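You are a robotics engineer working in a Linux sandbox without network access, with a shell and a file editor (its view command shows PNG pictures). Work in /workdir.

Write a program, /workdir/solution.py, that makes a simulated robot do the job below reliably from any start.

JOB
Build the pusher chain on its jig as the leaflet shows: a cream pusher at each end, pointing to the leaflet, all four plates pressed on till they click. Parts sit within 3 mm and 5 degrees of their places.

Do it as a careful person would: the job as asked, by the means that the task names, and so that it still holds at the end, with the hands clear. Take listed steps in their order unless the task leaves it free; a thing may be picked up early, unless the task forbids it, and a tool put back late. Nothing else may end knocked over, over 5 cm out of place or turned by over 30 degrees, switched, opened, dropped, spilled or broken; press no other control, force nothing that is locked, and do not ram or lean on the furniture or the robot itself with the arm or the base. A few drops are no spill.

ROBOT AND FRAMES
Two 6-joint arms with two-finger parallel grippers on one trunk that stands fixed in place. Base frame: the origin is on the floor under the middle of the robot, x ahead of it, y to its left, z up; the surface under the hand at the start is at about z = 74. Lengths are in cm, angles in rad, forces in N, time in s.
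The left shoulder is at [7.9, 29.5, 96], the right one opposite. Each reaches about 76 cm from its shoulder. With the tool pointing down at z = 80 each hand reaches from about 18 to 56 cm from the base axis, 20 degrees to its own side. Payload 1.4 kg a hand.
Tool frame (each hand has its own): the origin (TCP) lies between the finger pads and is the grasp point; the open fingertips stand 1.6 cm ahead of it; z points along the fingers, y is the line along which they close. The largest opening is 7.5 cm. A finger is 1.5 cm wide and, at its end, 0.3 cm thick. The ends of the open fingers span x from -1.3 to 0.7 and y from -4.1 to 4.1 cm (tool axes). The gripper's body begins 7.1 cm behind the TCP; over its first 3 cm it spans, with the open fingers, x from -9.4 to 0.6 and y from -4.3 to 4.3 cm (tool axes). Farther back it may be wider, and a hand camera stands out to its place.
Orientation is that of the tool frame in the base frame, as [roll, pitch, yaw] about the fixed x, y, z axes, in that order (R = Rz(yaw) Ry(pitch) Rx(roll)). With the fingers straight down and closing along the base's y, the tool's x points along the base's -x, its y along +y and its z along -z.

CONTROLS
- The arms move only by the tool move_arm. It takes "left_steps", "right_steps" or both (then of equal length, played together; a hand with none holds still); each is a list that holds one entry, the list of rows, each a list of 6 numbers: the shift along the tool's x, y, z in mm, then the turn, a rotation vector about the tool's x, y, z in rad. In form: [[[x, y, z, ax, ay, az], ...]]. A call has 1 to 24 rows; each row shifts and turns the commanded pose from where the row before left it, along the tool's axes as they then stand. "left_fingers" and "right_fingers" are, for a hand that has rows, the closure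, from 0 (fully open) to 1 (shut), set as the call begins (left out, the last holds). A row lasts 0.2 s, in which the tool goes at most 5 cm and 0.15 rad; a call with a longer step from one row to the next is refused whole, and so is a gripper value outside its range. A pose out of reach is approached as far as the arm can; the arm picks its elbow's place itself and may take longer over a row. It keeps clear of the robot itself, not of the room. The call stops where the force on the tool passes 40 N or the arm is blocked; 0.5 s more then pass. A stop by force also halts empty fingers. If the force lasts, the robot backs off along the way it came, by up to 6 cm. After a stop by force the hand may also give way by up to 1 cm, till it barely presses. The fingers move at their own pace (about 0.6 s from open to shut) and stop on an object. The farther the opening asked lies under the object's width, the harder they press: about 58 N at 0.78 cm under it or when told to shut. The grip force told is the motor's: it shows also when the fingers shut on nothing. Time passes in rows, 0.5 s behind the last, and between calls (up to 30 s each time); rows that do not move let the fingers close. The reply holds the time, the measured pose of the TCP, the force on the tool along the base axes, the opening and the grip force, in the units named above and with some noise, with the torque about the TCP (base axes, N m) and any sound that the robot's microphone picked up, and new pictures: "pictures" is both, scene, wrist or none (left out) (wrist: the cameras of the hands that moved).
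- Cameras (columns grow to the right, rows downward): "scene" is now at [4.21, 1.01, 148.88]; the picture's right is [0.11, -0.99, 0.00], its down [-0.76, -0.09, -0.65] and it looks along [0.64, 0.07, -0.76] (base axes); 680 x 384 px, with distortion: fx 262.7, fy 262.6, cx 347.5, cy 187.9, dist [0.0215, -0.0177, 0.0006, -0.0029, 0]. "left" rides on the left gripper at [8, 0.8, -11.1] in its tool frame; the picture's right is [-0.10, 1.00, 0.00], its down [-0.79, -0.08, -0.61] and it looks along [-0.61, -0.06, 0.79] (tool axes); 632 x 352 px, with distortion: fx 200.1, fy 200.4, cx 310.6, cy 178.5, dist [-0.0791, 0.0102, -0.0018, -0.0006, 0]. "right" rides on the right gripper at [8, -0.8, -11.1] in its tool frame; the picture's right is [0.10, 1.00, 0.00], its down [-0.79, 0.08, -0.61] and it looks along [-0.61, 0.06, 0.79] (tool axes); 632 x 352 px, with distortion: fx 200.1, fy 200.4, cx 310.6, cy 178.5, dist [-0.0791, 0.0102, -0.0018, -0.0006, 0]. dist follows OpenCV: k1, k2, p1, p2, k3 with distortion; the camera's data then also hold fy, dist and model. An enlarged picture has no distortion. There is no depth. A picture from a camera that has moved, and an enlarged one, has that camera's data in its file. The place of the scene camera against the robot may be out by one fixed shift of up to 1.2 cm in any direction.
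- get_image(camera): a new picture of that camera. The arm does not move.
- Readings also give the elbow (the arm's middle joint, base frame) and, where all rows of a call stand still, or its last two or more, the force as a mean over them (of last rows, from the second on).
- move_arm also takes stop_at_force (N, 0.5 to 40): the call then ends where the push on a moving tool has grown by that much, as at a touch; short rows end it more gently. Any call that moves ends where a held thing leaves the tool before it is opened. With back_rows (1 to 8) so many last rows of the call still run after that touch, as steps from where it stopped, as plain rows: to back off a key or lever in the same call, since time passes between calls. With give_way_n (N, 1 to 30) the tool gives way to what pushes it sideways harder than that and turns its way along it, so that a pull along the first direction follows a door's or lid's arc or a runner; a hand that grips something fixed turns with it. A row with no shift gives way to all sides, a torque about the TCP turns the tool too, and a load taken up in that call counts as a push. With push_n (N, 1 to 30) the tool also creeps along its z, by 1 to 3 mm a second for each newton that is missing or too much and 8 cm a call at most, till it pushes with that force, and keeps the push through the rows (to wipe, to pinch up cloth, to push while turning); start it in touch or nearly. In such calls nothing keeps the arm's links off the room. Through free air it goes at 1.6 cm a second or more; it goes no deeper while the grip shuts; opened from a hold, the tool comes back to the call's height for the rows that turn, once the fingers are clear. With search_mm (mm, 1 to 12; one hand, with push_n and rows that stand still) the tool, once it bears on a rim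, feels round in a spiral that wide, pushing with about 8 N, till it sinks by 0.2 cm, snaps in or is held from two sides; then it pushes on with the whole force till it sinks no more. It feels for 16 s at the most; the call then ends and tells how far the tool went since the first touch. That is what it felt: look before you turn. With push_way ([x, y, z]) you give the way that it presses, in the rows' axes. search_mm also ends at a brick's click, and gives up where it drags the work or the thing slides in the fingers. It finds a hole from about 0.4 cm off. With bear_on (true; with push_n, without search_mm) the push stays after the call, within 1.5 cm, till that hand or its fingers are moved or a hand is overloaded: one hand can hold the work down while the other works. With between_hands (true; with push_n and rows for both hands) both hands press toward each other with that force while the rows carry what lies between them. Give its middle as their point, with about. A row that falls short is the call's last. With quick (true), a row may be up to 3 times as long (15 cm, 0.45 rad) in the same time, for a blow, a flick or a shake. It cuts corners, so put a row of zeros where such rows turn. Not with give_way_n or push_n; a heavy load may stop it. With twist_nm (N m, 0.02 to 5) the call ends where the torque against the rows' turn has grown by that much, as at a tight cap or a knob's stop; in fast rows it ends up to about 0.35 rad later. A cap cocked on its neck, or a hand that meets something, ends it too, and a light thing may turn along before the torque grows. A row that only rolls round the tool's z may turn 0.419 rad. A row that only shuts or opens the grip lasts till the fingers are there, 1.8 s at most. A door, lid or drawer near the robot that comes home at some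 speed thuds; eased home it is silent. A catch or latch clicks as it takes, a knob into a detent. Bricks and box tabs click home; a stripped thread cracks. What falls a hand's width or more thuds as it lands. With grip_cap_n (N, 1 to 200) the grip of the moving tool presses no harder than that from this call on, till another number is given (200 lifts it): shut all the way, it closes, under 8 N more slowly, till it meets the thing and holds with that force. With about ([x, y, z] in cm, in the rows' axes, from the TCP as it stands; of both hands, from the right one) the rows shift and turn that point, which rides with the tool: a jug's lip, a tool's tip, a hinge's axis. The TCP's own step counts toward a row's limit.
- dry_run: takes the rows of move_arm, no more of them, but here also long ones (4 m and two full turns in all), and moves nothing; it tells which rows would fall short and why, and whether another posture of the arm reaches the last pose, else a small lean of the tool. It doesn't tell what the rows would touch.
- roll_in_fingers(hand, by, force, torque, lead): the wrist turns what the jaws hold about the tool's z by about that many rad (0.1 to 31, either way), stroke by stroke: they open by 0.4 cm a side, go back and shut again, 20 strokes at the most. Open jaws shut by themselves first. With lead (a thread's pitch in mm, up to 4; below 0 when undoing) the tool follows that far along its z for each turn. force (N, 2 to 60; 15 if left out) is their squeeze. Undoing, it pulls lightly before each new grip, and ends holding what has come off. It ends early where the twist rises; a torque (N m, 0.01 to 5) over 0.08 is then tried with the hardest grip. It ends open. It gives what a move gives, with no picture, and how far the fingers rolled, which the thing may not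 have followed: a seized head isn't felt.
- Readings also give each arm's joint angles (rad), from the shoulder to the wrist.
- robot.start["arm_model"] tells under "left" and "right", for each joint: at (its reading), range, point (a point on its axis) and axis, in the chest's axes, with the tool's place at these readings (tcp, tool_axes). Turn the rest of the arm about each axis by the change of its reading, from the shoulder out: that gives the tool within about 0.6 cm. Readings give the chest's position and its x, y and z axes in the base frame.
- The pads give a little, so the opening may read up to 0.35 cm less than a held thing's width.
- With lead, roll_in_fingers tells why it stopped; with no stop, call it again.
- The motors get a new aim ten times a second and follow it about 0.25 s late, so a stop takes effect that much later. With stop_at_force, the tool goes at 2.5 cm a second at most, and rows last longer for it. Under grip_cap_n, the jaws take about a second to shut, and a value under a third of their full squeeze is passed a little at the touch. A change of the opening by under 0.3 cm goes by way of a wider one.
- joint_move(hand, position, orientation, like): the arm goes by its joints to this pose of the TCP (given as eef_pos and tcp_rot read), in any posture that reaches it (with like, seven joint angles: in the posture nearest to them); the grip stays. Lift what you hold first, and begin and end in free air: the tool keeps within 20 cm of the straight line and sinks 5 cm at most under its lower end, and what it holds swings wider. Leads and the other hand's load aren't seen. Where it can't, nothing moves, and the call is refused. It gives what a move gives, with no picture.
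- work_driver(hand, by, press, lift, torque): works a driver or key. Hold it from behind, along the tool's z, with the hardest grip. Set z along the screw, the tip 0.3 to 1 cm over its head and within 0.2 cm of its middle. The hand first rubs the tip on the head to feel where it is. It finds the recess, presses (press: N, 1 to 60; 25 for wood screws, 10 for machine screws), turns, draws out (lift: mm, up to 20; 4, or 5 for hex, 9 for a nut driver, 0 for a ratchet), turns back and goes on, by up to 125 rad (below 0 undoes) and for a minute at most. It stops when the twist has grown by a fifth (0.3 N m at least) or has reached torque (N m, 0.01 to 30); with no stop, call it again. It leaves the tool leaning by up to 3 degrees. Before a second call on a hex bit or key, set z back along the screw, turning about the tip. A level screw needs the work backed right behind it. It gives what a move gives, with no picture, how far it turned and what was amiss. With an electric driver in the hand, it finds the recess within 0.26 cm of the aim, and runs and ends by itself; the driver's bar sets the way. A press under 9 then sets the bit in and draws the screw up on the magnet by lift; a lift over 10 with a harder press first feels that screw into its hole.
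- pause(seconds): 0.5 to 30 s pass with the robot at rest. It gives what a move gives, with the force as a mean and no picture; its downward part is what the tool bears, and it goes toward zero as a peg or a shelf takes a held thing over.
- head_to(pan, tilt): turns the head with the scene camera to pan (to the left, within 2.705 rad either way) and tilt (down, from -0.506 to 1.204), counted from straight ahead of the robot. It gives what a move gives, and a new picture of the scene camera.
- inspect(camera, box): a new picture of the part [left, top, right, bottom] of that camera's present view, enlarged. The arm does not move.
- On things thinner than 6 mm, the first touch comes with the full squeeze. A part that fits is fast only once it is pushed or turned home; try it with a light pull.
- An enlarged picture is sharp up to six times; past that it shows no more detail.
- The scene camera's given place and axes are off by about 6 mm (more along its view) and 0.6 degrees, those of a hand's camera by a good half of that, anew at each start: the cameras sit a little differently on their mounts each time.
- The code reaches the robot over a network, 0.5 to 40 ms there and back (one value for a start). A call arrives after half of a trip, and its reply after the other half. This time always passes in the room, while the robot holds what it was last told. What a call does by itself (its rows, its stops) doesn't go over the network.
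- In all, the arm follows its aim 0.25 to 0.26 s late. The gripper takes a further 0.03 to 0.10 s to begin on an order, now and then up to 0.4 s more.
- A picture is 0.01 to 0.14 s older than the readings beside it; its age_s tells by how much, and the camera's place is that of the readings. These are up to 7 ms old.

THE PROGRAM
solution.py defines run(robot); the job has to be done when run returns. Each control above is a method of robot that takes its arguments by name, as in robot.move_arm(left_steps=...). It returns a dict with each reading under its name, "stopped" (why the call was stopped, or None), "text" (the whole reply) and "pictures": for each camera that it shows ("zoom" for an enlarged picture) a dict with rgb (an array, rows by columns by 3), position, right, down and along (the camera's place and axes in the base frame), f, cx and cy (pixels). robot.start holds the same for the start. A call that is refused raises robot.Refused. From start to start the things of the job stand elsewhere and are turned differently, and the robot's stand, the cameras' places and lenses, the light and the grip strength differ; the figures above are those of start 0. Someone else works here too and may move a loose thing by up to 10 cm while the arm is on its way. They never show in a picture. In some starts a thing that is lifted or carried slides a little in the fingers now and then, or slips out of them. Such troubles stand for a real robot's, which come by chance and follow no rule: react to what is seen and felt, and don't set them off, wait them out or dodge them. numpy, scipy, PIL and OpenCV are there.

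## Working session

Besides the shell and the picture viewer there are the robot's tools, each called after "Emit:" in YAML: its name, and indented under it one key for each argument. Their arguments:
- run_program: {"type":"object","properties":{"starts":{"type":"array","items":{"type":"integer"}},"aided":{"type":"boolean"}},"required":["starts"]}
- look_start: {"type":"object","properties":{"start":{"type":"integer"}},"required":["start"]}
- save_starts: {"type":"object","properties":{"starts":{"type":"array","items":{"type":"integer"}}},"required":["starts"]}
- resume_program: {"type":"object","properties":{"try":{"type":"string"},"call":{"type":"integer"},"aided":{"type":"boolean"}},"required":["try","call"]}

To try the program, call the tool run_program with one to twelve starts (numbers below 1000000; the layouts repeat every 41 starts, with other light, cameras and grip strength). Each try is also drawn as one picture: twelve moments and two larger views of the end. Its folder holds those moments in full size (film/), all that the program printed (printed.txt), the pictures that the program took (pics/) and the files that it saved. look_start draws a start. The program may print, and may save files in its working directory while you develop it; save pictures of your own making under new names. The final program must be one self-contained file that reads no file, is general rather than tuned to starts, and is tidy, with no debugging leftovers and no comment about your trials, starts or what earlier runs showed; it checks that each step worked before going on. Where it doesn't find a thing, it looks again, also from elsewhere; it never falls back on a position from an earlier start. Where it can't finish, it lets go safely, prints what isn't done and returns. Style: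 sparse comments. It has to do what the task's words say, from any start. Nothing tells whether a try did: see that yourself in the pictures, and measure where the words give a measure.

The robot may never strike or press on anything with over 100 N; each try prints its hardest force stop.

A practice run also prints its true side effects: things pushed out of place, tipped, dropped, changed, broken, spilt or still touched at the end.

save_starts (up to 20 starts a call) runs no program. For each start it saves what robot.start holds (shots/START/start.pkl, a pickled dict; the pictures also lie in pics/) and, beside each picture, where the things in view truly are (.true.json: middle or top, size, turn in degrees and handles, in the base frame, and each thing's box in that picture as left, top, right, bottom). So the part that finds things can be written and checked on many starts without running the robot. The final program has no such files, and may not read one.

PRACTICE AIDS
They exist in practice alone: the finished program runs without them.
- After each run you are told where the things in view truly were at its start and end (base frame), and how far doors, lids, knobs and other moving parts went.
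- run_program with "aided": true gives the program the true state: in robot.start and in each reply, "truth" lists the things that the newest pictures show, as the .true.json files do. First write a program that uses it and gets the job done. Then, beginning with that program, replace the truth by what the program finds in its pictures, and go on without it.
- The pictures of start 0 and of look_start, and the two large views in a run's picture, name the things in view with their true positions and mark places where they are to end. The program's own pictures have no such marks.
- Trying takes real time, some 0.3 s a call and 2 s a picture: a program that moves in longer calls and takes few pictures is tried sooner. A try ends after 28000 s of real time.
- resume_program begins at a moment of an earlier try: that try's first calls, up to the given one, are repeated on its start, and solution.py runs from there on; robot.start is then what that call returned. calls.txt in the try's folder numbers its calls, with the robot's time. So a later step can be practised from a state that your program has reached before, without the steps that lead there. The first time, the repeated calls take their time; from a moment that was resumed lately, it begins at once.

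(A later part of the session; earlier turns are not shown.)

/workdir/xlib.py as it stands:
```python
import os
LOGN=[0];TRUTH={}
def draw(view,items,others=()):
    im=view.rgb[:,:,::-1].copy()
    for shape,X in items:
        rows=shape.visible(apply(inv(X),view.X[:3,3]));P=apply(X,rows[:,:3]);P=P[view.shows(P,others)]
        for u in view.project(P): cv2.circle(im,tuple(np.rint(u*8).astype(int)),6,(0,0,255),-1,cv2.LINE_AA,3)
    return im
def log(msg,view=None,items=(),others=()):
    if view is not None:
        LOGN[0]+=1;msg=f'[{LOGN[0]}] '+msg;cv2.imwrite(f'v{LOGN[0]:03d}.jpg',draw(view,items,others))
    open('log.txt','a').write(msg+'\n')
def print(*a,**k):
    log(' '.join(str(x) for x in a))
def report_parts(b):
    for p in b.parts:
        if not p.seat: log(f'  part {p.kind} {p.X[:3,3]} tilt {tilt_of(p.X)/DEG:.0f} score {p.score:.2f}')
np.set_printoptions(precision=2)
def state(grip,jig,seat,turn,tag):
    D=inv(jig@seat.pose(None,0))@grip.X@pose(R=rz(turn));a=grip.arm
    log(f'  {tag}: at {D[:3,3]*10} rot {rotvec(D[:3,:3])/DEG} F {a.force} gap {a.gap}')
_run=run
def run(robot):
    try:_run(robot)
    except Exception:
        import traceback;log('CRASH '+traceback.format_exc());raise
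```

```bash
cd /workdir && wc -l src/*.py xlib.py build.py && cat build.py && cat ed.py
```

```text
   98 src/a_geom.py
  134 src/b_shapes.py
   40 src/c_gripper.py
   66 src/c_kin.py
   99 src/c_models.py
  166 src/d_fit.py
   58 src/e_detect.py
   61 src/f_model.py
   72 src/g_terrain.py
  170 src/h_arm.py
   90 src/i_grasp.py
  130 src/j_scene.py
  157 src/k_bench.py
  123 src/l_plan.py
  213 src/m_work.py
   89 src/n_job.py
   26 xlib.py
    8 build.py
 1800 total
"""build.py final | build.py exp.py [more.py]: concatenates src/*.py (+ experiment files) into solution.py"""
import sys,glob
out=''.join(open(f).read() for f in sorted(glob.glob('/workdir/src/*.py')))
if sys.argv[1:]==['final']:
    out=''.join(l for l in out.splitlines(True) if '#DBG' not in l)
else:
    out+='\nimport pickle,time\nnp.set_printoptions(precision=3,suppress=True,linewidth=220)\n'+''.join('\n'+open(f).read() for f in sys.argv[1:])
open('/workdir/solution.py','w').write(out);compile(out,'solution.py','exec');print(len(out.splitlines()),'lines')
def sub(f,a,b,n=1):
    s=open('/workdir/src/'+f).read();assert a in s,(f,a);open('/workdir/src/'+f,'w').write(s.replace(a,b) if n==0 else s.replace(a,b,n))
def between(f,a,b,new):
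    s=open('/workdir/src/'+f).read();i=s.index(a);j=s.index(b,i) if b else len(s);open('/workdir/src/'+f,'w').write(s[:i]+new+s[j:])
```

```bash
cd /workdir && cat src/m_work.py src/n_job.py
```

```text
# ---------------------------------------------------------------- picking and placing

class Grip:
    """A part in a hand; H is its pose in the tool's frame."""

    SLACK = np.diag(np.square([0.25, 0.05, 0.2, 2 * DEG, 5 * DEG, 2 * DEG]))

    def __init__(self, move):
        self.arm, self.part, self.width, self.H = move.arm, move.part, move.grasp.width, inv(move.grasp.G)
        self.origin = move.start @ self.H
        self.slack = self.SLACK * (np.diag([1, 1, 1, 1, 1, 9]) if self.width < 1 else 1)

    @property
    def X(self):
        return self.arm.T @ self.H

    def tool_for(self, X):
        return X @ inv(self.H)

    def measure(self, view=None):
        """Finds how the part sits in the fingers, where it may have slid."""
        arm, part = self.arm, self.part
        if not self.width - 0.5 < arm.gap < self.width + 0.3:
            raise Setback(f"the {part.kind} is not rightly between the fingers")
        view, R = view or arm.look(apply(self.X, MIDDLE[part.kind]), 7), np.kron(np.eye(2), arm.T[:3, :3])
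        found = Fit(self.X)
        for slack in (self.slack, self.slack * 8):
            if found.score < 0.7:
                again = best_fit(3, 0.7, part.shape, self.X, [view], R @ slack @ R.T, pivot=arm.T[:3, 3], rounds=3)
                found = again if again.score > found.score + 0.05 else found
        log(f"in hand {found.score:.2f} share {found.share:.2f} gap {arm.gap} d {twist_between(self.H, inv(arm.T) @ found.X, np.zeros(3)) * [10, 10, 10, 57, 57, 57]}", view, [(part.shape, found.X)])  #DBG
        if found.score < 0.5:
            raise Setback(f"the {part.kind} does not sit in the fingers as it should")
        self.H = inv(arm.T) @ found.X

    def carry(self, X, terrain):
        self.arm.travel(self.tool_for(X), terrain, apply(self.H, surface_points(self.part.kind)))

    def lower(self, X):
        self.arm.glide(self.tool_for(raised(X, 0.5)), 0.5)
        self.arm.servo(0.15, 0.2)
        self.arm.glide(self.tool_for(raised(X, -0.3)), 0.3, 1)

    def let_go(self, X):
        arm = self.arm
        arm.fingers(self.width + SLACK)
        arm.grip, self.part.X, self.part.cov = None, X, spread(0.25, 0.2, 3, 3)
        arm.glide(shifted(self.tool_for(X), backward(arm.goal) * 3.5), 0.7)


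def approach(bench, move, seats):
    """Brings a hand over a part, and plans anew from what the hand's camera sees of it and its neighbours."""
    wanted, seen = move.goal, []
    while move.cost < np.inf:
        bench.park(but=move.arm)
        move.arm.travel(shifted(move.start, backward(move.start) * 4.5), bench.terrain(), opening=move.grasp.span + SLACK)
        if move.part in seen:
            return move
        seen.append(move.part)
        bench.locate(move.arm, move.part, needed=True)
        for other in bench.neighbours(move.part):
            bench.locate(move.arm, other)
        move = best_move(bench, wanted, seats)
    bench.blame(wanted, f"no hand can get at a {wanted.kind}")


def pick(bench, move):
    arm, part, back = move.arm, move.part, backward(move.start)
    arm.servo(0.15, 0.4)
    arm.glide(shifted(move.start, back * 1.8))
    arm.servo(0.1, 0.3)
    bench.locate(arm, part, needed=True)
    T = move.start
    arm.glide(shifted(T, back * 0.7), 0.5)
    arm.servo(0.08, 0.2)
    touches = bench.terrain(part).depth(T, finger_points(move.grasp.span + SLACK), -0.1) > -0.05
    arm.glide(raised(T, -0.2) if touches else T, 0.4)
    arm.servo(0.08, None if touches else 0.08, tries=4)
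    arm.grip = grip = Grip(move)
    arm.fingers(0)
    log(f"shut gap {arm.gap} for {grip.width} touches {touches} miss {twist_between(T, arm.T) * [10, 10, 10, 57, 57, 57]} F {arm.force}")  #DBG
    arm.glide(shifted(T, back * 2.5), 0.6, 1)
    grip.measure()
    return grip


def set_down(bench, grip, X):
    grip.carry(raised(X, 2.0), bench.terrain(grip.part))
    grip.arm.servo(0.2, 0.4)
    grip.measure()
    grip.lower(X)
    grip.let_go(X)


def site_shape(bench):
    shape = Shape(0.15)
    shape.add(FIXTURE, np.eye(4))
    for part in bench.parts:
        if part.seat:
            shape.add(part.shape, part.seat.pose(), thin=3)
    return shape


def sight_jig(bench, view, jig, seat, slack, part, X):
    """The jig's pose as this arm sees it near the seat, with the part at X in the way."""
    pivot, shape = apply(jig, (seat.x, 0, FLOOR + 1)), site_shape(bench)
    others = [(part.shape, X), *things(p for p in bench.loose() if p is not part)]
    found = best_fit(3, 0.65, shape, jig, [view], slack, others, pivot)
    log(f"jig {found.score:.2f} n {found.count} d {twist_between(jig, found.X, pivot) * [10, 10, 10, 57, 57, 57]}", view, [(shape, found.X)], others)  #DBG
    if found.score < 0.35:
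        raise Setback("the hand's camera does not make out the jig")
    return found.X


def line_up(bench, grip, seat, turn, jig):
    """Holds the part just over its seat, and returns the jig's pose as the arm sees it there."""
    arm = grip.arm
    for height, slack in ((2.2, spread(0.25, 0.25, 0.3, 0.4)), (0.6, spread(0.08, 0.08, 0.15, 0.2))):
        arm.glide(grip.tool_for(jig @ seat.pose(seat.entry + height, turn)), 0.6)
        arm.servo(0.15, 0.2)
        view = arm.look(apply(jig, (seat.x, 0, seat.entry)), 10)
        grip.measure(view)
        jig = sight_jig(bench, view, jig, seat, slack, grip.part, grip.X)
    arm.glide(grip.tool_for(jig @ seat.pose(seat.entry + 0.17, turn)), 0.3)
    arm.servo(0.15, 0.12)
    arm.trim(grip.H[:3, 3], 0.016 if seat.kind == PIN else 0.028)
    return jig


def insert(bench, grip, seat, X):
    """Lowers the part into its seat and lets go; returns the jig's pose as the arm sees it."""
    arm, jig, turn = grip.arm, bench.jig, 0 if (inv(bench.jig) @ X)[0, 0] > 0 else np.pi
    grip.carry(jig @ seat.pose(seat.entry + 2.2, turn), bench.terrain(grip.part))
    for _ in range(5):
        jig = line_up(bench, grip, seat, turn, jig)
        state(grip, jig, seat, turn, "over")  #DBG
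        short = 0
        for push in () if seat.kind == PIN else (0.1, 0.6, 1.3):
            arm.glide(grip.tool_for(jig @ seat.pose(seat.release - push, turn)), 0.4, 1)
            state(grip, jig, seat, turn, f"push {push}")  #DBG
            short = (inv(jig) @ grip.X)[2, 3] - seat.release
            if short < 0.12:
                break
        if short < 0.6 * (seat.entry - seat.release):
            grip.let_go(jig @ seat.pose(seat.release, turn))
            return jig
    raise Setback(f"the {seat.kind} does not go onto its pins")


def examine(bench, arm, part, seat, jig):
    """How far a part lies beside its seat and how far above it, and the jig's pose as the arm sees it."""
    view = arm.look(apply(jig, (seat.x, 0, seat.entry)), 9)
    jig = sight_jig(bench, view, jig, seat, spread(0.1, 0.1, 0.15, 0.2), part, part.X)
    others = [(site_shape(bench), raised(jig, -0.15))]
    found = best_fit(3, 0.75, part.shape, part.X, [view], spread(0.15, 0.2, 4, 2), others, part.middle, rounds=3)
    D = inv(jig @ seat.pose()) @ found.X
    log(f"examine {found.score:.2f} {D[:3, 3] * 10} rot {rotvec(D[:3, :3] @ rz(0 if D[0, 0] > 0 else np.pi)) / DEG}", view, [(part.shape, found.X)], others)  #DBG
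    if found.score < 0.4:
        raise Setback(f"the {part.kind} is not where it was let go")
    part.X = found.X
    ends = apply(D, [(-HALF, 0, 0), (HALF, 0, 0)])
    aside = np.hypot(np.abs(ends[:, 0]) - HALF, ends[:, 1]).max()
    return aside, apply(D, lift_to(stadium(HALF, RADIUS, 2), 0))[:, 2].max(), jig


def press(bench, arm, part, seat, jig, enough):
    """Presses the part down with the shut fingertips, ever harder until enough(force) holds."""
    top = {INNER: INNER_TOP, PLAIN: PLATE, PUSHER: BAR_TOP}[part.kind]
    ways = list(itertools.product(np.arange(4) * 90 * DEG, PITCHES))
    G = np.array([hold((0, 0, top), closing, pitch, top) for closing, pitch in ways])
    poses, terrain = jig @ seat.pose(seat.release) @ G, bench.terrain(part)
    cost = reach_cost(arm, poses) + [(pitch / 0.5) ** 2 for _, pitch in ways]
    cost[(terrain.depth(poses, BULK, 1.0) > -0.7) | (terrain.depth(poses, finger_points(0.0), 0.2) > -0.1)] = np.inf
    way = np.argmin(cost)
    if cost[way] == np.inf:
        raise Setback(f"the fingertips cannot get at the {part.kind}")
    log(f"press {np.array(ways[way]) / DEG}")  #DBG
    arm.travel(raised(poses[way], 2.5), bench.terrain(), opening=0)
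    arm.servo(0.2, 0.3)
    jig = examine(bench, arm, part, seat, jig)[2]
    T = jig @ seat.pose(seat.release) @ G[way]
    arm.glide(raised(T, 0.4), 0.5)
    arm.servo(0.08, 0.15)
    arm.glide(raised(T, -0.4), 0.3, 1)
    lead = arm.lead
    for force in range(4, 29, 4):
        arm.bear_down(4)
        log(f"   force {force} off {jig[:3, :3].T @ (arm.T[:3, 3] - T[:3, 3]) * 10} F {arm.force} snaps {arm.snaps}")  #DBG
        if enough(force):
            break
    arm.lead = lead
    arm.glide(raised(T, 0.5), 0.3)
    arm.glide(raised(T, 2.5), 1.0, opening=4.0)
    arm.fingers(4.0)
    return jig


def seat_part(bench, grip, seat, X):
    """Puts the held part in its seat, and tells whether it is home."""
    arm, part = grip.arm, grip.part
    arm.snaps = 0
    aside, proud, jig = examine(bench, arm, part, seat, insert(bench, grip, seat, X))
    if part.kind == PIN or aside > 0.5:
        return aside < 0.2 and proud < 0.2
    if part.kind == INNER:
        if proud > 0.3:
            jig = press(bench, arm, part, seat, jig, lambda force: force >= 8)
            aside, proud, jig = examine(bench, arm, part, seat, jig)
        return aside < 0.3 and proud < 0.4
    press(bench, arm, part, seat, jig, lambda force: arm.snaps and force >= 16)
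    return arm.snaps > 0


# ---------------------------------------------------------------- the job

MOST_STEPS, MOST_SETBACKS = 90, 25


def open_seats(bench, stage):
    return [seat for seat in stage if not any(p.seat is seat for p in bench.parts)]


def choose(bench, seats):
    """The next move and the seats that it leads to. Whatever lies loose on the jig goes first."""
    kind = seats[0].kind
    strays = [p for p in bench.loose() if on_jig(bench, p)]
    if len(strays) == 1 and strays[0].kind == kind:
        options = [(strays, seats)]
    else:
        options = [([p for p in strays if p.failures < 4], ())]
    for parts, goal in options + [([p for p in bench.loose() if p.kind == kind], seats)]:
        move = min((best_move(bench, p, goal) for p in parts), key=lambda m: m.cost, default=None)
        if move and move.cost < np.inf:
            return move, goal
    if bench.lacks(kind):
        bench.search(kind)
        if not bench.lacks(kind):
            return choose(bench, seats)
    raise Setback(f"no {kind} is to be found within reach")


def step(bench, seats):
    move = approach(bench, *choose(bench, seats))
    part = move.part
    log(f"== {part.kind} {part.X[:2, 3]} {move.arm.side} w{move.grasp.width}/{move.grasp.span} pitch {np.arccos(min(1, -move.start[2, 2])) / DEG:.0f} to {move.seat.x if move.seat else move.X[:3, 3]} cost {move.cost:.1f}")  #DBG
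    grip = pick(bench, move)
    if not move.seat:
        set_down(bench, grip, move.X)
    elif seat_part(bench, grip, move.seat, move.X):
        part.seat, part.X = move.seat, bench.jig @ move.seat.pose()
    else:
        log("NOT SEATED")  #DBG
        part.failures += 1


def free_hands(bench):
    """Puts back whatever a hand still holds, and lifts the hands off the work."""
    for arm in bench.arms:
        grip, arm.grip = arm.grip, None
        if grip:
            bench.mishaps.append(Part(grip.part.kind, grip.origin, None))
        if grip and arm.gap > 0.15:
            with contextlib.suppress(Setback):
                grip.carry(raised(grip.origin, 2.0), bench.terrain(grip.part))
                grip.lower(grip.origin)
        if not arm.parked:
            arm.fingers(arm.gap + SLACK + 0.3)
            with contextlib.suppress(Setback):
                arm.glide(raised(arm.goal, 4), 0.8)


def build(bench):
    setbacks, surveyed = 0, None
    for _ in range(MOST_STEPS):
        stage = next((s for s in STAGES if open_seats(bench, s)), None)
        if stage is None or setbacks > MOST_SETBACKS:
            return
        try:
            if surveyed is not stage:
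                free_hands(bench)
                bench.prepare()
                bench.survey()
                surveyed = stage
            step(bench, open_seats(bench, stage))
        except Setback as setback:
            print("Setback:", setback)
            setbacks, surveyed = setbacks + 1, None


def run(robot):
    bench = Bench(robot)
    try:
        build(bench)
    finally:
        for _ in range(3):
            with contextlib.suppress(Setback):
                free_hands(bench)
                bench.park()
    missing = [f"{seat.kind} {stage.index(seat) + 1}" for stage in STAGES for seat in open_seats(bench, stage)]
    print("Not done: " + ", ".join(missing) if missing else "The chain is built, and all four plates have clicked.")
```

```bash
cd /workdir && cat src/h_arm.py
```

```text
# ---------------------------------------------------------------- driving an arm

OPEN = 7.5
DEAD_BAND = np.array([0.0052, 0.011, 0.003, 0.002, 0.003, 0.003])
STIFFNESS = np.array([80, 80, 80, 10, 10, 10]) * 100  # N cm per rad


class Setback(Exception):
    """A step did not work out."""


class Arm:
    """One arm. T is where its tool truly is, goal where it should be; the command leads the goal by lead."""

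    def __init__(self, robot, side):
        self.robot, self.side, self.cal = robot, side, Calibration(side)
        self.frame = View(robot.start["pictures"][side])
        self.q, self.play, self.drag, self.lead = np.zeros((4, 6))
        self.snaps, self.grip = 0, None
        self.note(robot.start)
        self.play, self.aim = np.zeros(6), self.q
        self.goal, self.parked = self.T, False

    @property
    def T(self):
        return self.cal.hand(self.q, self.play)

    def note(self, reply):
        angles = Rotation.from_euler("xyz", reply[self.side + "_tcp_rot"]).as_matrix()
        q = joints_for(self.side, pose(reply[self.side + "_eef_pos"], angles))
        self.play = np.clip(self.play + (q - self.q) / np.maximum(BACKLASH, 1e-3), -1, 1)
        self.q, self.gap = q, reply[self.side + "_finger_gap"]
        self.snaps += sum(word in str(reply.get("heard")) for word in ("snap", "click"))
        self.force = np.array(reply.get(self.side + "_mean force", reply[self.side + "_wrist_force"]))  #DBG
        if reply.get("heard"): print("   HEARD", reply["heard"])  #DBG

    def call(self, control, **arguments):
        try:
            reply = control(**arguments)
        except self.robot.Refused as refusal:
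            raise Setback(f"the robot refused a call: {refusal}")
        if self.side + "_eef_pos" in reply:
            self.note(reply)
        return reply

    def send(self, aims, still=0, opening=None):
        """Plays the commanded joint angles as rows; a stop raises Setback."""
        rows, before, last = [], self.q - BACKLASH * self.play, self.aim
        for aim in aims:
            step = inv(forward(self.side, last)) @ forward(self.side, aim)
            pieces = int(max(np.linalg.norm(step[:3, 3]) / 4.0, np.linalg.norm(rotvec(step[:3, :3])) / 0.12)) + 1
            poses = [forward(self.side, q) for q in np.linspace(last, aim, pieces + 1)]
            for A, B in zip(poses, poses[1:]):
                step = inv(A) @ B
                rows.append([*map(float, step[:3, 3] * 10), *map(float, rotvec(step[:3, :3]))])
            last = aim
        rows += [[0.0] * 6] * still
        fingers = {} if opening is None else {self.side + "_fingers": float(np.clip(1 - opening / OPEN, 0, 1))}
        self.parked = False
        for i in range(0, len(rows), 24):
            reply = self.call(self.robot.move_arm, **{self.side + "_steps": [rows[i:i + 24]]}, **fingers)
            if reply["stopped"] or "out of reach" in reply["text"] or "would meet" in reply["text"]:
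                self.aim, self.goal, self.lead, self.drag = self.q, self.T, np.zeros(6), np.zeros(6)
                print("STOP", reply["stopped"], self.q, [l[-110:] for l in reply["text"].splitlines() if "reach" in l])  #DBG
                raise Setback(f"the {self.side} arm fell short: {reply['stopped'] or 'out of reach'}")
        went = self.q - BACKLASH * self.play - before
        self.drag = np.where(np.abs(went) > 0.006, np.sign(went), self.drag + (last - self.aim - went) / DEAD_BAND).clip(-1, 1)
        self.aim = last

    def follow(self, path, still=0, opening=None):
        """Moves along joint angles, taking up the dead band of each joint that turns back."""
        aims, last, drag = [], self.aim, self.drag
        for q in path:
            step = q + self.lead - last
            way = np.sign(step) * (np.abs(step) > 0.0012)
            self.lead = self.lead + way * np.maximum(0.7 - way * drag, 0) * DEAD_BAND
            drag = (drag + (q + self.lead - last) / DEAD_BAND).clip(-1, 1)
            last = q + self.lead
            aims.append(last)
        self.send(aims, still, opening)

    def glide(self, goal, pace=1.5, still=0, opening=None):
        """A straight line to the goal, at so many cm a row."""
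        start, twist = self.goal, twist_between(self.goal, goal)
        n = int(max(np.linalg.norm(twist[:3]) / pace, np.linalg.norm(twist[3:]) / 0.08)) + 1
        path = [self.cal.joints(moved(start, twist * (k + 1) / n)) for k in range(n)]
        if leeway(np.array(path)).min() < -0.01:
            raise Setback(f"the {self.side} arm cannot reach that")
        self.goal = goal
        self.follow(path, still, opening)

    def servo(self, across=0.05, height=0.15, turn=0.6 * DEG, tries=8):
        """Works the tool toward its goal; a height of None leaves the height alone."""
        for _ in range(tries):
            miss = twist_between(self.T, self.goal)
            if height is None:
                miss[2] = 0
            over = np.r_[[np.linalg.norm(miss[:2]) > across] * 2, abs(miss[2]) > (height or 1), np.abs(miss[3:]) > turn]
            if not over.any():
                break
            step = (miss * np.where(over, 0.75, 0.25)).clip(-1, 1)
            self.lead = self.lead + self.cal.joints(moved(self.goal, step)) - self.cal.joints(self.goal)
            self.follow([self.cal.joints(self.goal)])
        print("   servo", _, twist_between(self.T, self.goal) * [10, 10, 10, 57, 57, 57])  #DBG

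    def trim(self, point, across, tries=36):
        """Brings a point that rides on the tool right over its goal, by the wrist's finer steps alone."""
        for k in range(tries):
            miss = twist_between(self.T, self.goal, apply(self.T, point))[[0, 1, 5]]
            if np.abs(miss * (1, 1, 3)).max() < across + 0.001 * k:
                break
            X, points, axes = chain(self.side, self.q)
            slopes = np.c_[np.cross(axes, apply(X, point) - points)[:, :2], axes[:, 2]][3:].T
            step = np.linalg.solve(slopes, miss).clip(-0.012, 0.012)
            matters = np.abs(step) * np.linalg.norm(slopes * [[1], [1], [3]], axis=0) > 0.6 * across
            self.lead = self.lead + np.r_[0, 0, 0, 0.7 * step * matters]
            self.follow([self.cal.joints(self.goal)])
        print("   trim", k, miss * [10, 10, 57])  #DBG

    def bear_down(self, force):
        """Adds so many newtons to the push of the fingertips, by the joints' spring, so that they do not slide."""
        X, points, axes = chain(self.side, self.q)
        self.lead = self.lead - force * np.cross(axes, apply(X, (0, 0, TIP)) - points)[:, 2] / STIFFNESS
        self.send(np.linspace(self.aim, self.cal.joints(self.goal) + self.lead, 4)[1:], 2)

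    def fingers(self, opening):
        self.send([], 4, opening)

    def route(self, goal, terrain, load):
        """Joint angles from here to the goal, no higher over the terrain than is needed."""
        start = self.goal
        ends = self.cal.joints(start), self.cal.joints(goal)
        n = int(max(distance(start, goal) / 2.0, np.abs(ends[1] - ends[0]).max() / 0.06)) + 2
        poses = np.array([self.cal.hand(q) for q in np.linspace(*ends, n + 1)])
        poses[:, 2, 3] = np.linspace(start[2, 3], goal[2, 3], n + 1)
        lift = np.maximum(terrain.depth(poses, np.r_[finger_points(round(self.gap, 1)), load], 1.5) + 1.3,
                          terrain.depth(poses, BULK, 2.0) + 1.5).clip(0)
        apart = np.abs(np.arange(n + 1) - np.arange(n + 1)[:, None])
        lift = (lift - np.maximum(apart - 1, 0) * 0.8).max(1)
        lifted = [raised(X, h) for X, h in zip(poses, lift)]
        rise = [raised(start, h) for h in np.arange(1.5, lift[0], 1.5)]
        fall = [raised(goal, h) for h in np.arange(0, lift[-1], 1.5)][::-1]
        return np.array([self.cal.joints(X) for X in rise + lifted + fall]).clip(LOWEST + 0.02, HIGHEST - 0.02)

    def travel(self, goal, terrain, load=np.zeros((0, 3)), opening=None):
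        path = self.route(goal, terrain, load)
        self.goal, self.lead = goal, self.drag * DEAD_BAND
        self.follow(path, 1, opening)
        if np.abs(self.aim - self.q).max() > 0.045:
            self.aim = self.q + self.drag * DEAD_BAND
            self.lead = self.aim - self.cal.joints(goal)

    def camera(self, values=None):
        return self.cal.hand(self.q, self.play, values) @ self.cal.lens(values)

    def look(self, point=None, half=None):
        """A picture: the whole view, or so many cm to either side of a point."""
        if point is None:
            picture = self.call(self.robot.get_image, camera=self.side)["pictures"][self.side]
        else:
            self.frame.X = self.camera()
            wide = min(half * self.frame.scale(point) / self.frame.size[0], 0.5) * self.frame.size
            middle = self.frame.project(point)[0].clip(wide, self.frame.size - wide)
            box = [int(v) for v in (*(middle - wide), *(middle + wide))]
            picture = self.call(self.robot.inspect, camera=self.side, box=box)["pictures"]["zoom"]
        view = View(picture, self.camera())
        view.blockers = [(gripper(round(self.gap, 1)), inv(self.cal.lens()))]
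        return view
```

```bash
cd /workdir && cat src/j_scene.py src/k_bench.py
```

```text
# ---------------------------------------------------------------- the bench as the scene camera sees it

SWEEP_HEIGHT = TABLE + 0.5
LEAST_SCORE = {PUSHER: 0.6, INNER: 0.4, PIN: 0.45, PLAIN: 0.55}
MIDRIFF = [(x, y, PLATE) for x in (-1, -0.5, 0, 0.5, 1) for y in (-0.45, 0, 0.45)]
FACES = {PIN: np.array(MIDRIFF), PLAIN: np.array(MIDRIFF), INNER: np.add(MIDRIFF, (0, 0, INNER_TOP - PLATE)),
         PUSHER: np.array([(x, y, BAR_TOP) for x in (-0.25, 0.25) for y in (1, 1.4, 3, 3.7, 4.4, 5.1, 5.8)])}


class Part:
    def __init__(self, kind, X, cov, score=0.0):
        self.kind, self.shape, self.X, self.cov, self.score = kind, SHAPES[kind], X, cov, score
        self.seat, self.twin, self.failures = None, None, 0

    @property
    def middle(self):
        return apply(self.X, MIDDLE[self.kind])

    def overlaps(self, other):
        """Whether the two would fill much the same room."""
        points = apply(inv(other.X) @ self.X, surface_points(self.kind))
        above = np.clip(points[:, 2], 0.05, 0.25)
        return (other.shape.gap(np.c_[points[:, :2], above]) < 0.45).mean() > 0.55


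def things(parts):
    return [(p.shape, p.X) for p in parts]


def rough_jig(view):
    box, cell = (15, 85, -50, 50), 0.4
    stances = [pose(R=rz(yaw * DEG)) for yaw in range(-120, -59, 3)]
    guesses = sweep(view, direction_maps(view, box, TABLE, cell), box, TABLE, cell, FIXTURE, stances, 3)
    return max((fit(FIXTURE, X, [view], spread(0.8, 0.8, 0.8, 2)) for _, X in guesses), key=lambda f: f.score)


def table_maps(view, jig):
    """Where the table top is, and the heights of the table with the leaflet that leans on it."""
    step = 5
    x, y = np.meshgrid(*(CORNER[i] + np.arange(0, CELLS[i], step) * CELL for i in (0, 1)), indexing="ij")
    points = np.stack([x, y, np.full(x.shape, TABLE)], -1)
    colour = view.sample(view.project(points.reshape(-1, 3)).reshape(*x.shape, 2))
    hue = colour / (colour.sum(2, keepdims=True) + 1)
    across, behind, _ = np.moveaxis(apply(inv(jig), points), -1, 0)
    usual = np.median(hue[(np.abs(across) > 24) & (np.abs(across) < 40) & (np.abs(behind + 7) < 10)], axis=0)
    foreign = np.linalg.norm(hue - usual, axis=2) > 0.55 * np.linalg.norm(usual - 1 / 3)
    foreign &= ~((np.abs(across - 1.8) < 20) & (behind > RACK[2] - 1) & (behind < 8.5))
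    large = cv2.morphologyEx(foreign.astype(np.uint8), cv2.MORPH_OPEN, np.ones((9, 15)))
    run = (large * (behind > 4) * (np.abs(across) < 48)).cumsum(0) * step * CELL
    heights = cv2.dilate(TABLE + np.where(run > 0, 2.5 + 1.9 * run, 0).clip(max=28), np.ones((1, 5)))
    return (np.kron(a, np.ones((step, step))) for a in (1.0 - large, heights))


def rest(kind, X, eye, terrain):
    """Slides a pose along the line of sight until the part lies on the terrain."""
    ray = (eye - X[:3, 3]) / (eye[2] - X[2, 3])
    heights = np.arange(-0.7, 5, 0.1)
    poses = np.array([shifted(X, ray * h) for h in heights])
    return poses[np.argmax(terrain.depth(poses, surface_points(kind), -0.2) < 0.05)]


def face_share(view, kind, X, others=()):
    """How much of a part's top face has one even colour of the right kind."""
    points = apply(X, FACES[kind])
    points = points[view.shows(points, [(SHAPES[kind], raised(X, -0.1)), *others])]
    if len(points) < 3:
        return 0.5
    colour = view.sample(view.project(points)[None])[0]
    light = colour.sum(1) + 1
    hue = colour / light[:, None]
    right = hue[:, 2] > np.maximum(hue[:, 0] + 0.09, hue[:, 1] + 0.07) if kind == INNER else np.linalg.norm(hue - 1 / 3, axis=1) < 0.085
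    return (right & (np.abs(np.log(light / np.median(light))) < 0.25)).mean()


def mirrored(X, eye):
    """The other lean of a plate that looks the same from the eye."""
    top = apply(X, (0, 0, PLATE))
    ray = unit(eye - top)
    R = (np.eye(3) - 2 * np.outer(ray, ray)) @ X[:3, :3] * (1, 1, -1)
    return pose(top - R[:, 2] * PLATE, R)


def hanging(kind, X, terrain):
    """The gap under the higher half of a leaning part."""
    points = apply(X, surface_points(kind))
    upper = points[(points - apply(X, MIDDLE[kind]))[:, :2] @ X[:2, 2] <= 0]
    return max((upper[:, 2] - terrain.under(upper, 0.3)).min(), 0)


def candidates(view, maps, box, kind, terrain, table, others):
    """Places in the box where a part of this kind fits the picture."""
    eye, flat, tried = view.X[:3, 3], kind in (PLAIN, PUSHER), 0
    for worth, X in sweep(view, maps, box, SWEEP_HEIGHT, 0.2, SHAPES[kind], stances_of(kind), 60):
        if worth < 0.27 or tried > 6 or not table[tuple(Terrain.cells(X[:3, 3]))] or face_share(view, kind, X) < 0.45:
            continue
        tried += 1
        found = fit(SHAPES[kind], rest(kind, X, eye, terrain), [view], spread(0.25, 0.3, 7 if flat else 1.5, 4), others)
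        if found.share > 0.5 and unit(eye - found.X[:3, 3]) @ found.X[:3, 2] > 0.25:
            score = found.score * min(face_share(view, kind, found.X, others) + 0.3, 1) * min(found.share + 0.2, 1)
            part = Part(kind, rest(kind, found.X, eye, terrain), spread(0.6, 0.4, 7 if flat else 2, 4), score)
            if kind == PLAIN and tilt_of(mirrored(found.X, eye)) < 65 * DEG:
                part.twin = rest(kind, mirrored(found.X, eye), eye, terrain)
            yield part


def recognise(tiles, terrain, table, jig, known, mishaps):
    """Adds the best matches in the (view, box) tiles to the known parts; those that led to mishaps rank lower."""
    parts = list(known)
    maps = [direction_maps(view, box, SWEEP_HEIGHT, 0.2) for view, box in tiles]
    for kind, count in COUNT.items():
        if sum(p.kind == kind for p in parts) == count:
            continue
        others = [(FIXTURE, jig)] + things(p for p in parts if p.kind == PUSHER and kind in (INNER, PIN))
        found = [p for (view, box), m in zip(tiles, maps) for p in candidates(view, m, box, kind, terrain, table, others)]
        for part in found:
            part.failures = sum(m.kind == kind and part.overlaps(m) for m in mishaps)
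        for part in sorted(found, key=lambda p: -p.score * 0.8 ** p.failures):
            room = not any(part.overlaps(p) for p in parts)
            if room and part.score > LEAST_SCORE[kind] and sum(p.kind == kind for p in parts) < count:
                parts.append(part)
        print("  ", kind, np.round([p.score for p in parts if p.kind == kind], 2), "next", round(max([p.score for p in found if not any(p.overlaps(q) for q in parts)], default=0), 2), end="")  #DBG
    print()  #DBG
    for part in parts:
        if part.twin is not None and part not in known:
            under = Terrain(terrain.heights, things(p for p in parts if p is not part))
            if hanging(PLAIN, part.X, under) > hanging(PLAIN, part.twin, under) + 0.2:
                part.X, part.twin = part.twin, part.X
    return parts


# ---------------------------------------------------------------- what is known of the bench

SEEN_TILT = 0.56 * DEG


class Bench:
    """The jig, the table and the parts. The jig is the anchor: both arms are calibrated against it."""

    def __init__(self, robot):
        self.robot, self.parts, self.mishaps, self.rise = robot, [], [], 0.0
        self.arms = [Arm(robot, side) for side in SIDES]
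        self.jig, self.ground, self.uncalibrated = None, Terrain(np.full(CELLS, TABLE)), list(self.arms)

    def prepare(self):
        """Finds the jig and calibrates the arms, as far as that has not been done."""
        if self.jig is None:
            self.find_jig()
        if self.uncalibrated:
            self.survey()
        while self.uncalibrated:
            self.calibrate(self.uncalibrated[0])
            self.uncalibrated.pop(0)

    def blame(self, part, why):
        self.mishaps.append(copy.copy(part))
        raise Setback(why)

    def terrain(self, without=None):
        return Terrain(self.ground.heights, things(p for p in self.parts if p is not without))

    def others(self, without=None):
        return [(FIXTURE, self.jig)] + things(p for p in self.parts if p is not without)

    def loose(self):
        return [p for p in self.parts if not p.seat]

    def neighbours(self, part):
        return [p for p in self.loose() if p is not part and np.linalg.norm(p.middle - part.middle) < 7.5]

    def lacks(self, kind):
        return sum(p.kind == kind for p in self.parts) < COUNT[kind]

    def park(self, but=None):
        for arm in self.arms:
            if arm is not but and not arm.parked:
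                s = -SIDES[arm.side]
                arm.travel(pose([13.5, 50 * s, 96], tool(70 * DEG * s, -15 * DEG)), self.terrain())
                arm.parked = True

    def scene(self, box=None):
        """The scene camera's whole view, or its view of a box on the table."""
        if box is None:
            picture = self.robot.get_image(camera="scene")["pictures"]["scene"]
        else:
            uv = self.whole.project([(x, y, TABLE + 1) for x in box[:2] for y in box[2:]]).clip(0, self.whole.size)
            picture = self.robot.inspect(camera="scene", box=[int(v) for v in (*uv.min(0), *uv.max(0))])["pictures"]["zoom"]
        view = View(picture)
        view.X = raised(view.X, self.rise)
        return view

    def find_jig(self):
        self.park()
        for pan, tilt in ((0, 1.05), (0, 0.9), (0.3, 1.0), (-0.3, 1.0)):
            self.whole = View(self.robot.head_to(pan=pan, tilt=tilt)["pictures"]["scene"])
            rough = rough_jig(self.whole)
            x, y = rough.X[:2, 3]
            found = best_fit(3, 0.7, FIXTURE, rough.X, [self.scene((x - 21, x + 9, y - 23, y + 19))], spread(0.4, 0.6, 0.6, 0.6))
            if found.score > 0.5:
                self.jig, self.rise = pose([*found.X[:2, 3], TABLE], rz(yaw_of(found.X))), TABLE - found.X[2, 3]
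                self.whole.X = raised(self.whole.X, self.rise)
                table, heights = table_maps(self.whole, self.jig)
                self.table, self.ground = Terrain(table), Terrain(heights, [(FIXTURE, self.jig)])
                self.ground.stamp(TRUNK, np.eye(4))
                return
        raise Setback("the jig is nowhere to be seen")

    def survey(self):
        """Finds all loose parts anew with the scene camera."""
        self.park()
        x, y = self.jig[:2, 3]
        boxes = [(x + a, x + b, y + c, y + d) for a, b in ((-27, -4), (-11, 12)) for c, d in ((-30, 2), (-6, 26))]
        boxes += [(x + a, x + b, y + c, y + d) for a, b in ((-27, 2), (-5, 26)) for c, d in ((-61, -23), (19, 57))]
        boxes += [(x + 5, x + 26, y - 30, y + 26)]
        tiles = [(self.scene(box), box) for box in boxes]
        seated = [p for p in self.parts if p.seat]
        self.parts = recognise(tiles, self.ground, self.table.heights, self.jig, seated, self.mishaps)
        for part in self.parts[len(seated):]:
            part.cov = part.cov + spread(0.012 * distance(part.X, self.jig), 0, 0, 0)
        report_parts(self)  #DBG

    def search(self, kind):
        """Looks over the table with the hands' cameras until no part of this kind is missing."""
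        places = [self.jig[:3, 3] + (x, y, 0) for x in (-20, -6, 8, 22) for y in range(-48, 49, 16)]
        for place in sorted(places, key=lambda p: np.linalg.norm(p - self.jig[:3, 3] + (8, 0, 0))):
            arm = self.arms[int(place[1] < 0)]
            stations = self.stations(arm, place[None], 1)
            if len(stations) and self.lacks(kind):
                self.park(but=arm)
                arm.travel(stations[0], self.terrain(), opening=OPEN)
                tile = arm.look(place, 20), (place[0] - 10, place[0] + 10, place[1] - 11, place[1] + 11)
                self.parts = recognise([tile], self.ground, self.table.heights, self.jig, self.parts, self.mishaps)

    def stations(self, arm, targets, count):
        """Poses from which the hand's camera sees the targets, each as unlike the others as can be."""
        terrain, s, poses = self.terrain(), -SIDES[arm.side], []
        for target in targets[RNG.integers(len(targets), size=1500)]:
            R = tool(s * RNG.uniform(-110, 110) * DEG, RNG.uniform(-30, 20) * DEG, RNG.uniform(-10, 10) * DEG)
            sight = R @ arm.cal.mount[:3, 2] + RNG.uniform(-0.25, 0.25, 3)
            height = RNG.uniform(10, 15) + (R @ arm.cal.mount[:3, 3])[2]
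            poses.append(pose(target + sight * height / min(sight[2], -0.5) - R @ arm.cal.mount[:3, 3], R))
        poses = np.array(poses)
        poses = poses[(reach_cost(arm, poses) < 0.6) & (poses[:, 0, 3] > 27) & (terrain.depth(poses, np.r_[BULK, finger_points(OPEN)], 3.0) < -4)]
        if not len(poses):
            return poses
        q = arm.cal.rough_joints(poses) * (2, 2, 2, 2, 2, 1)
        chosen = [np.argmin(np.linalg.norm(q - q.mean(0), axis=1))]
        while len(chosen) < count:
            chosen.append(np.argmax(np.linalg.norm(q[:, None] - q[chosen], axis=2).min(1)))
        return poses[chosen]

    def calibrate(self, arm):
        self.park(but=arm)
        terrain, s = self.terrain(), -SIDES[arm.side]
        for opening, y in ((2.2, 32), (OPEN, 32), (2.2, 40)):
            arm.travel(pose([self.jig[0, 3] - 15, y * s, 90], tool(0)), terrain, opening=opening)
            view = arm.look(apply(arm.T, (0, 0, -0.5)), 4 + opening / 2.5)
            view.X, view.blockers = arm.cal.lens(), []
            arm.cal.learn(own_fingers(round(arm.gap, 2)), np.eye(4), view, arm.cal.lens, UP * TIP, spread(0.02, 0.04, 0.6, 0.6), 0.55)
        seen, learnt = moved(self.jig, np.r_[0, 0, 0, 0, SEEN_TILT, 0]), 0
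        for station in self.stations(arm, apply(self.jig, [(-8 * s, -3, 1), (0, -3, 1)]), 14):
            try:
                arm.travel(station, terrain)
            except Setback:
                continue
            learnt += arm.cal.learn(FIXTURE, seen, arm.look(), arm.camera, seen[:3, 3], VIEW_NOISE, 0.4, things(self.parts))
            arm.goal = arm.T
            if learnt == 8:
                break
        if learnt < 4:
            raise Setback(f"the {arm.side} hand's camera does not make out the jig")

    def locate(self, arm, part, needed=False):
        """Refines a loose part's pose with the hand's camera."""
        view = arm.look(part.middle, 7 if part.kind == PUSHER or part.cov[0, 0] > 0.1 else 5.5)
        others = [(shape, raised(X, -0.25)) for shape, X in self.others(part)]
        fits = [best_fit(3, 0.75, part.shape, X, [view], part.cov, others, part.middle, rounds=3)
                for X in (part.X, part.twin) if X is not None]
        found = max(fits, key=lambda f: f.score * min(f.share + 0.5, 1))
        face = face_share(view, part.kind, found.X, others)
        log(f"locate {part.kind} {np.array([f.score for f in fits])} face {face:.2f} share {found.share:.2f} tilt {tilt_of(found.X) / DEG:.1f} z {found.X[2, 3]:.2f} d {twist_between(part.X, found.X) * [10, 10, 10, 57, 57, 57]}", view, [(part.shape, found.X)])  #DBG
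        if found.score * min(face + 0.8, 1) > LEAST_SCORE[part.kind] and found.share > 0.25:
            part.cov = np.linalg.inv(np.linalg.inv(part.cov) + found.info / 25) + spread(0.13, 0.13, 0.5, 0.5)
            part.X, part.twin = found.X, None
        elif needed:
            self.blame(part, f"one {part.kind} is not where it was seen")
```

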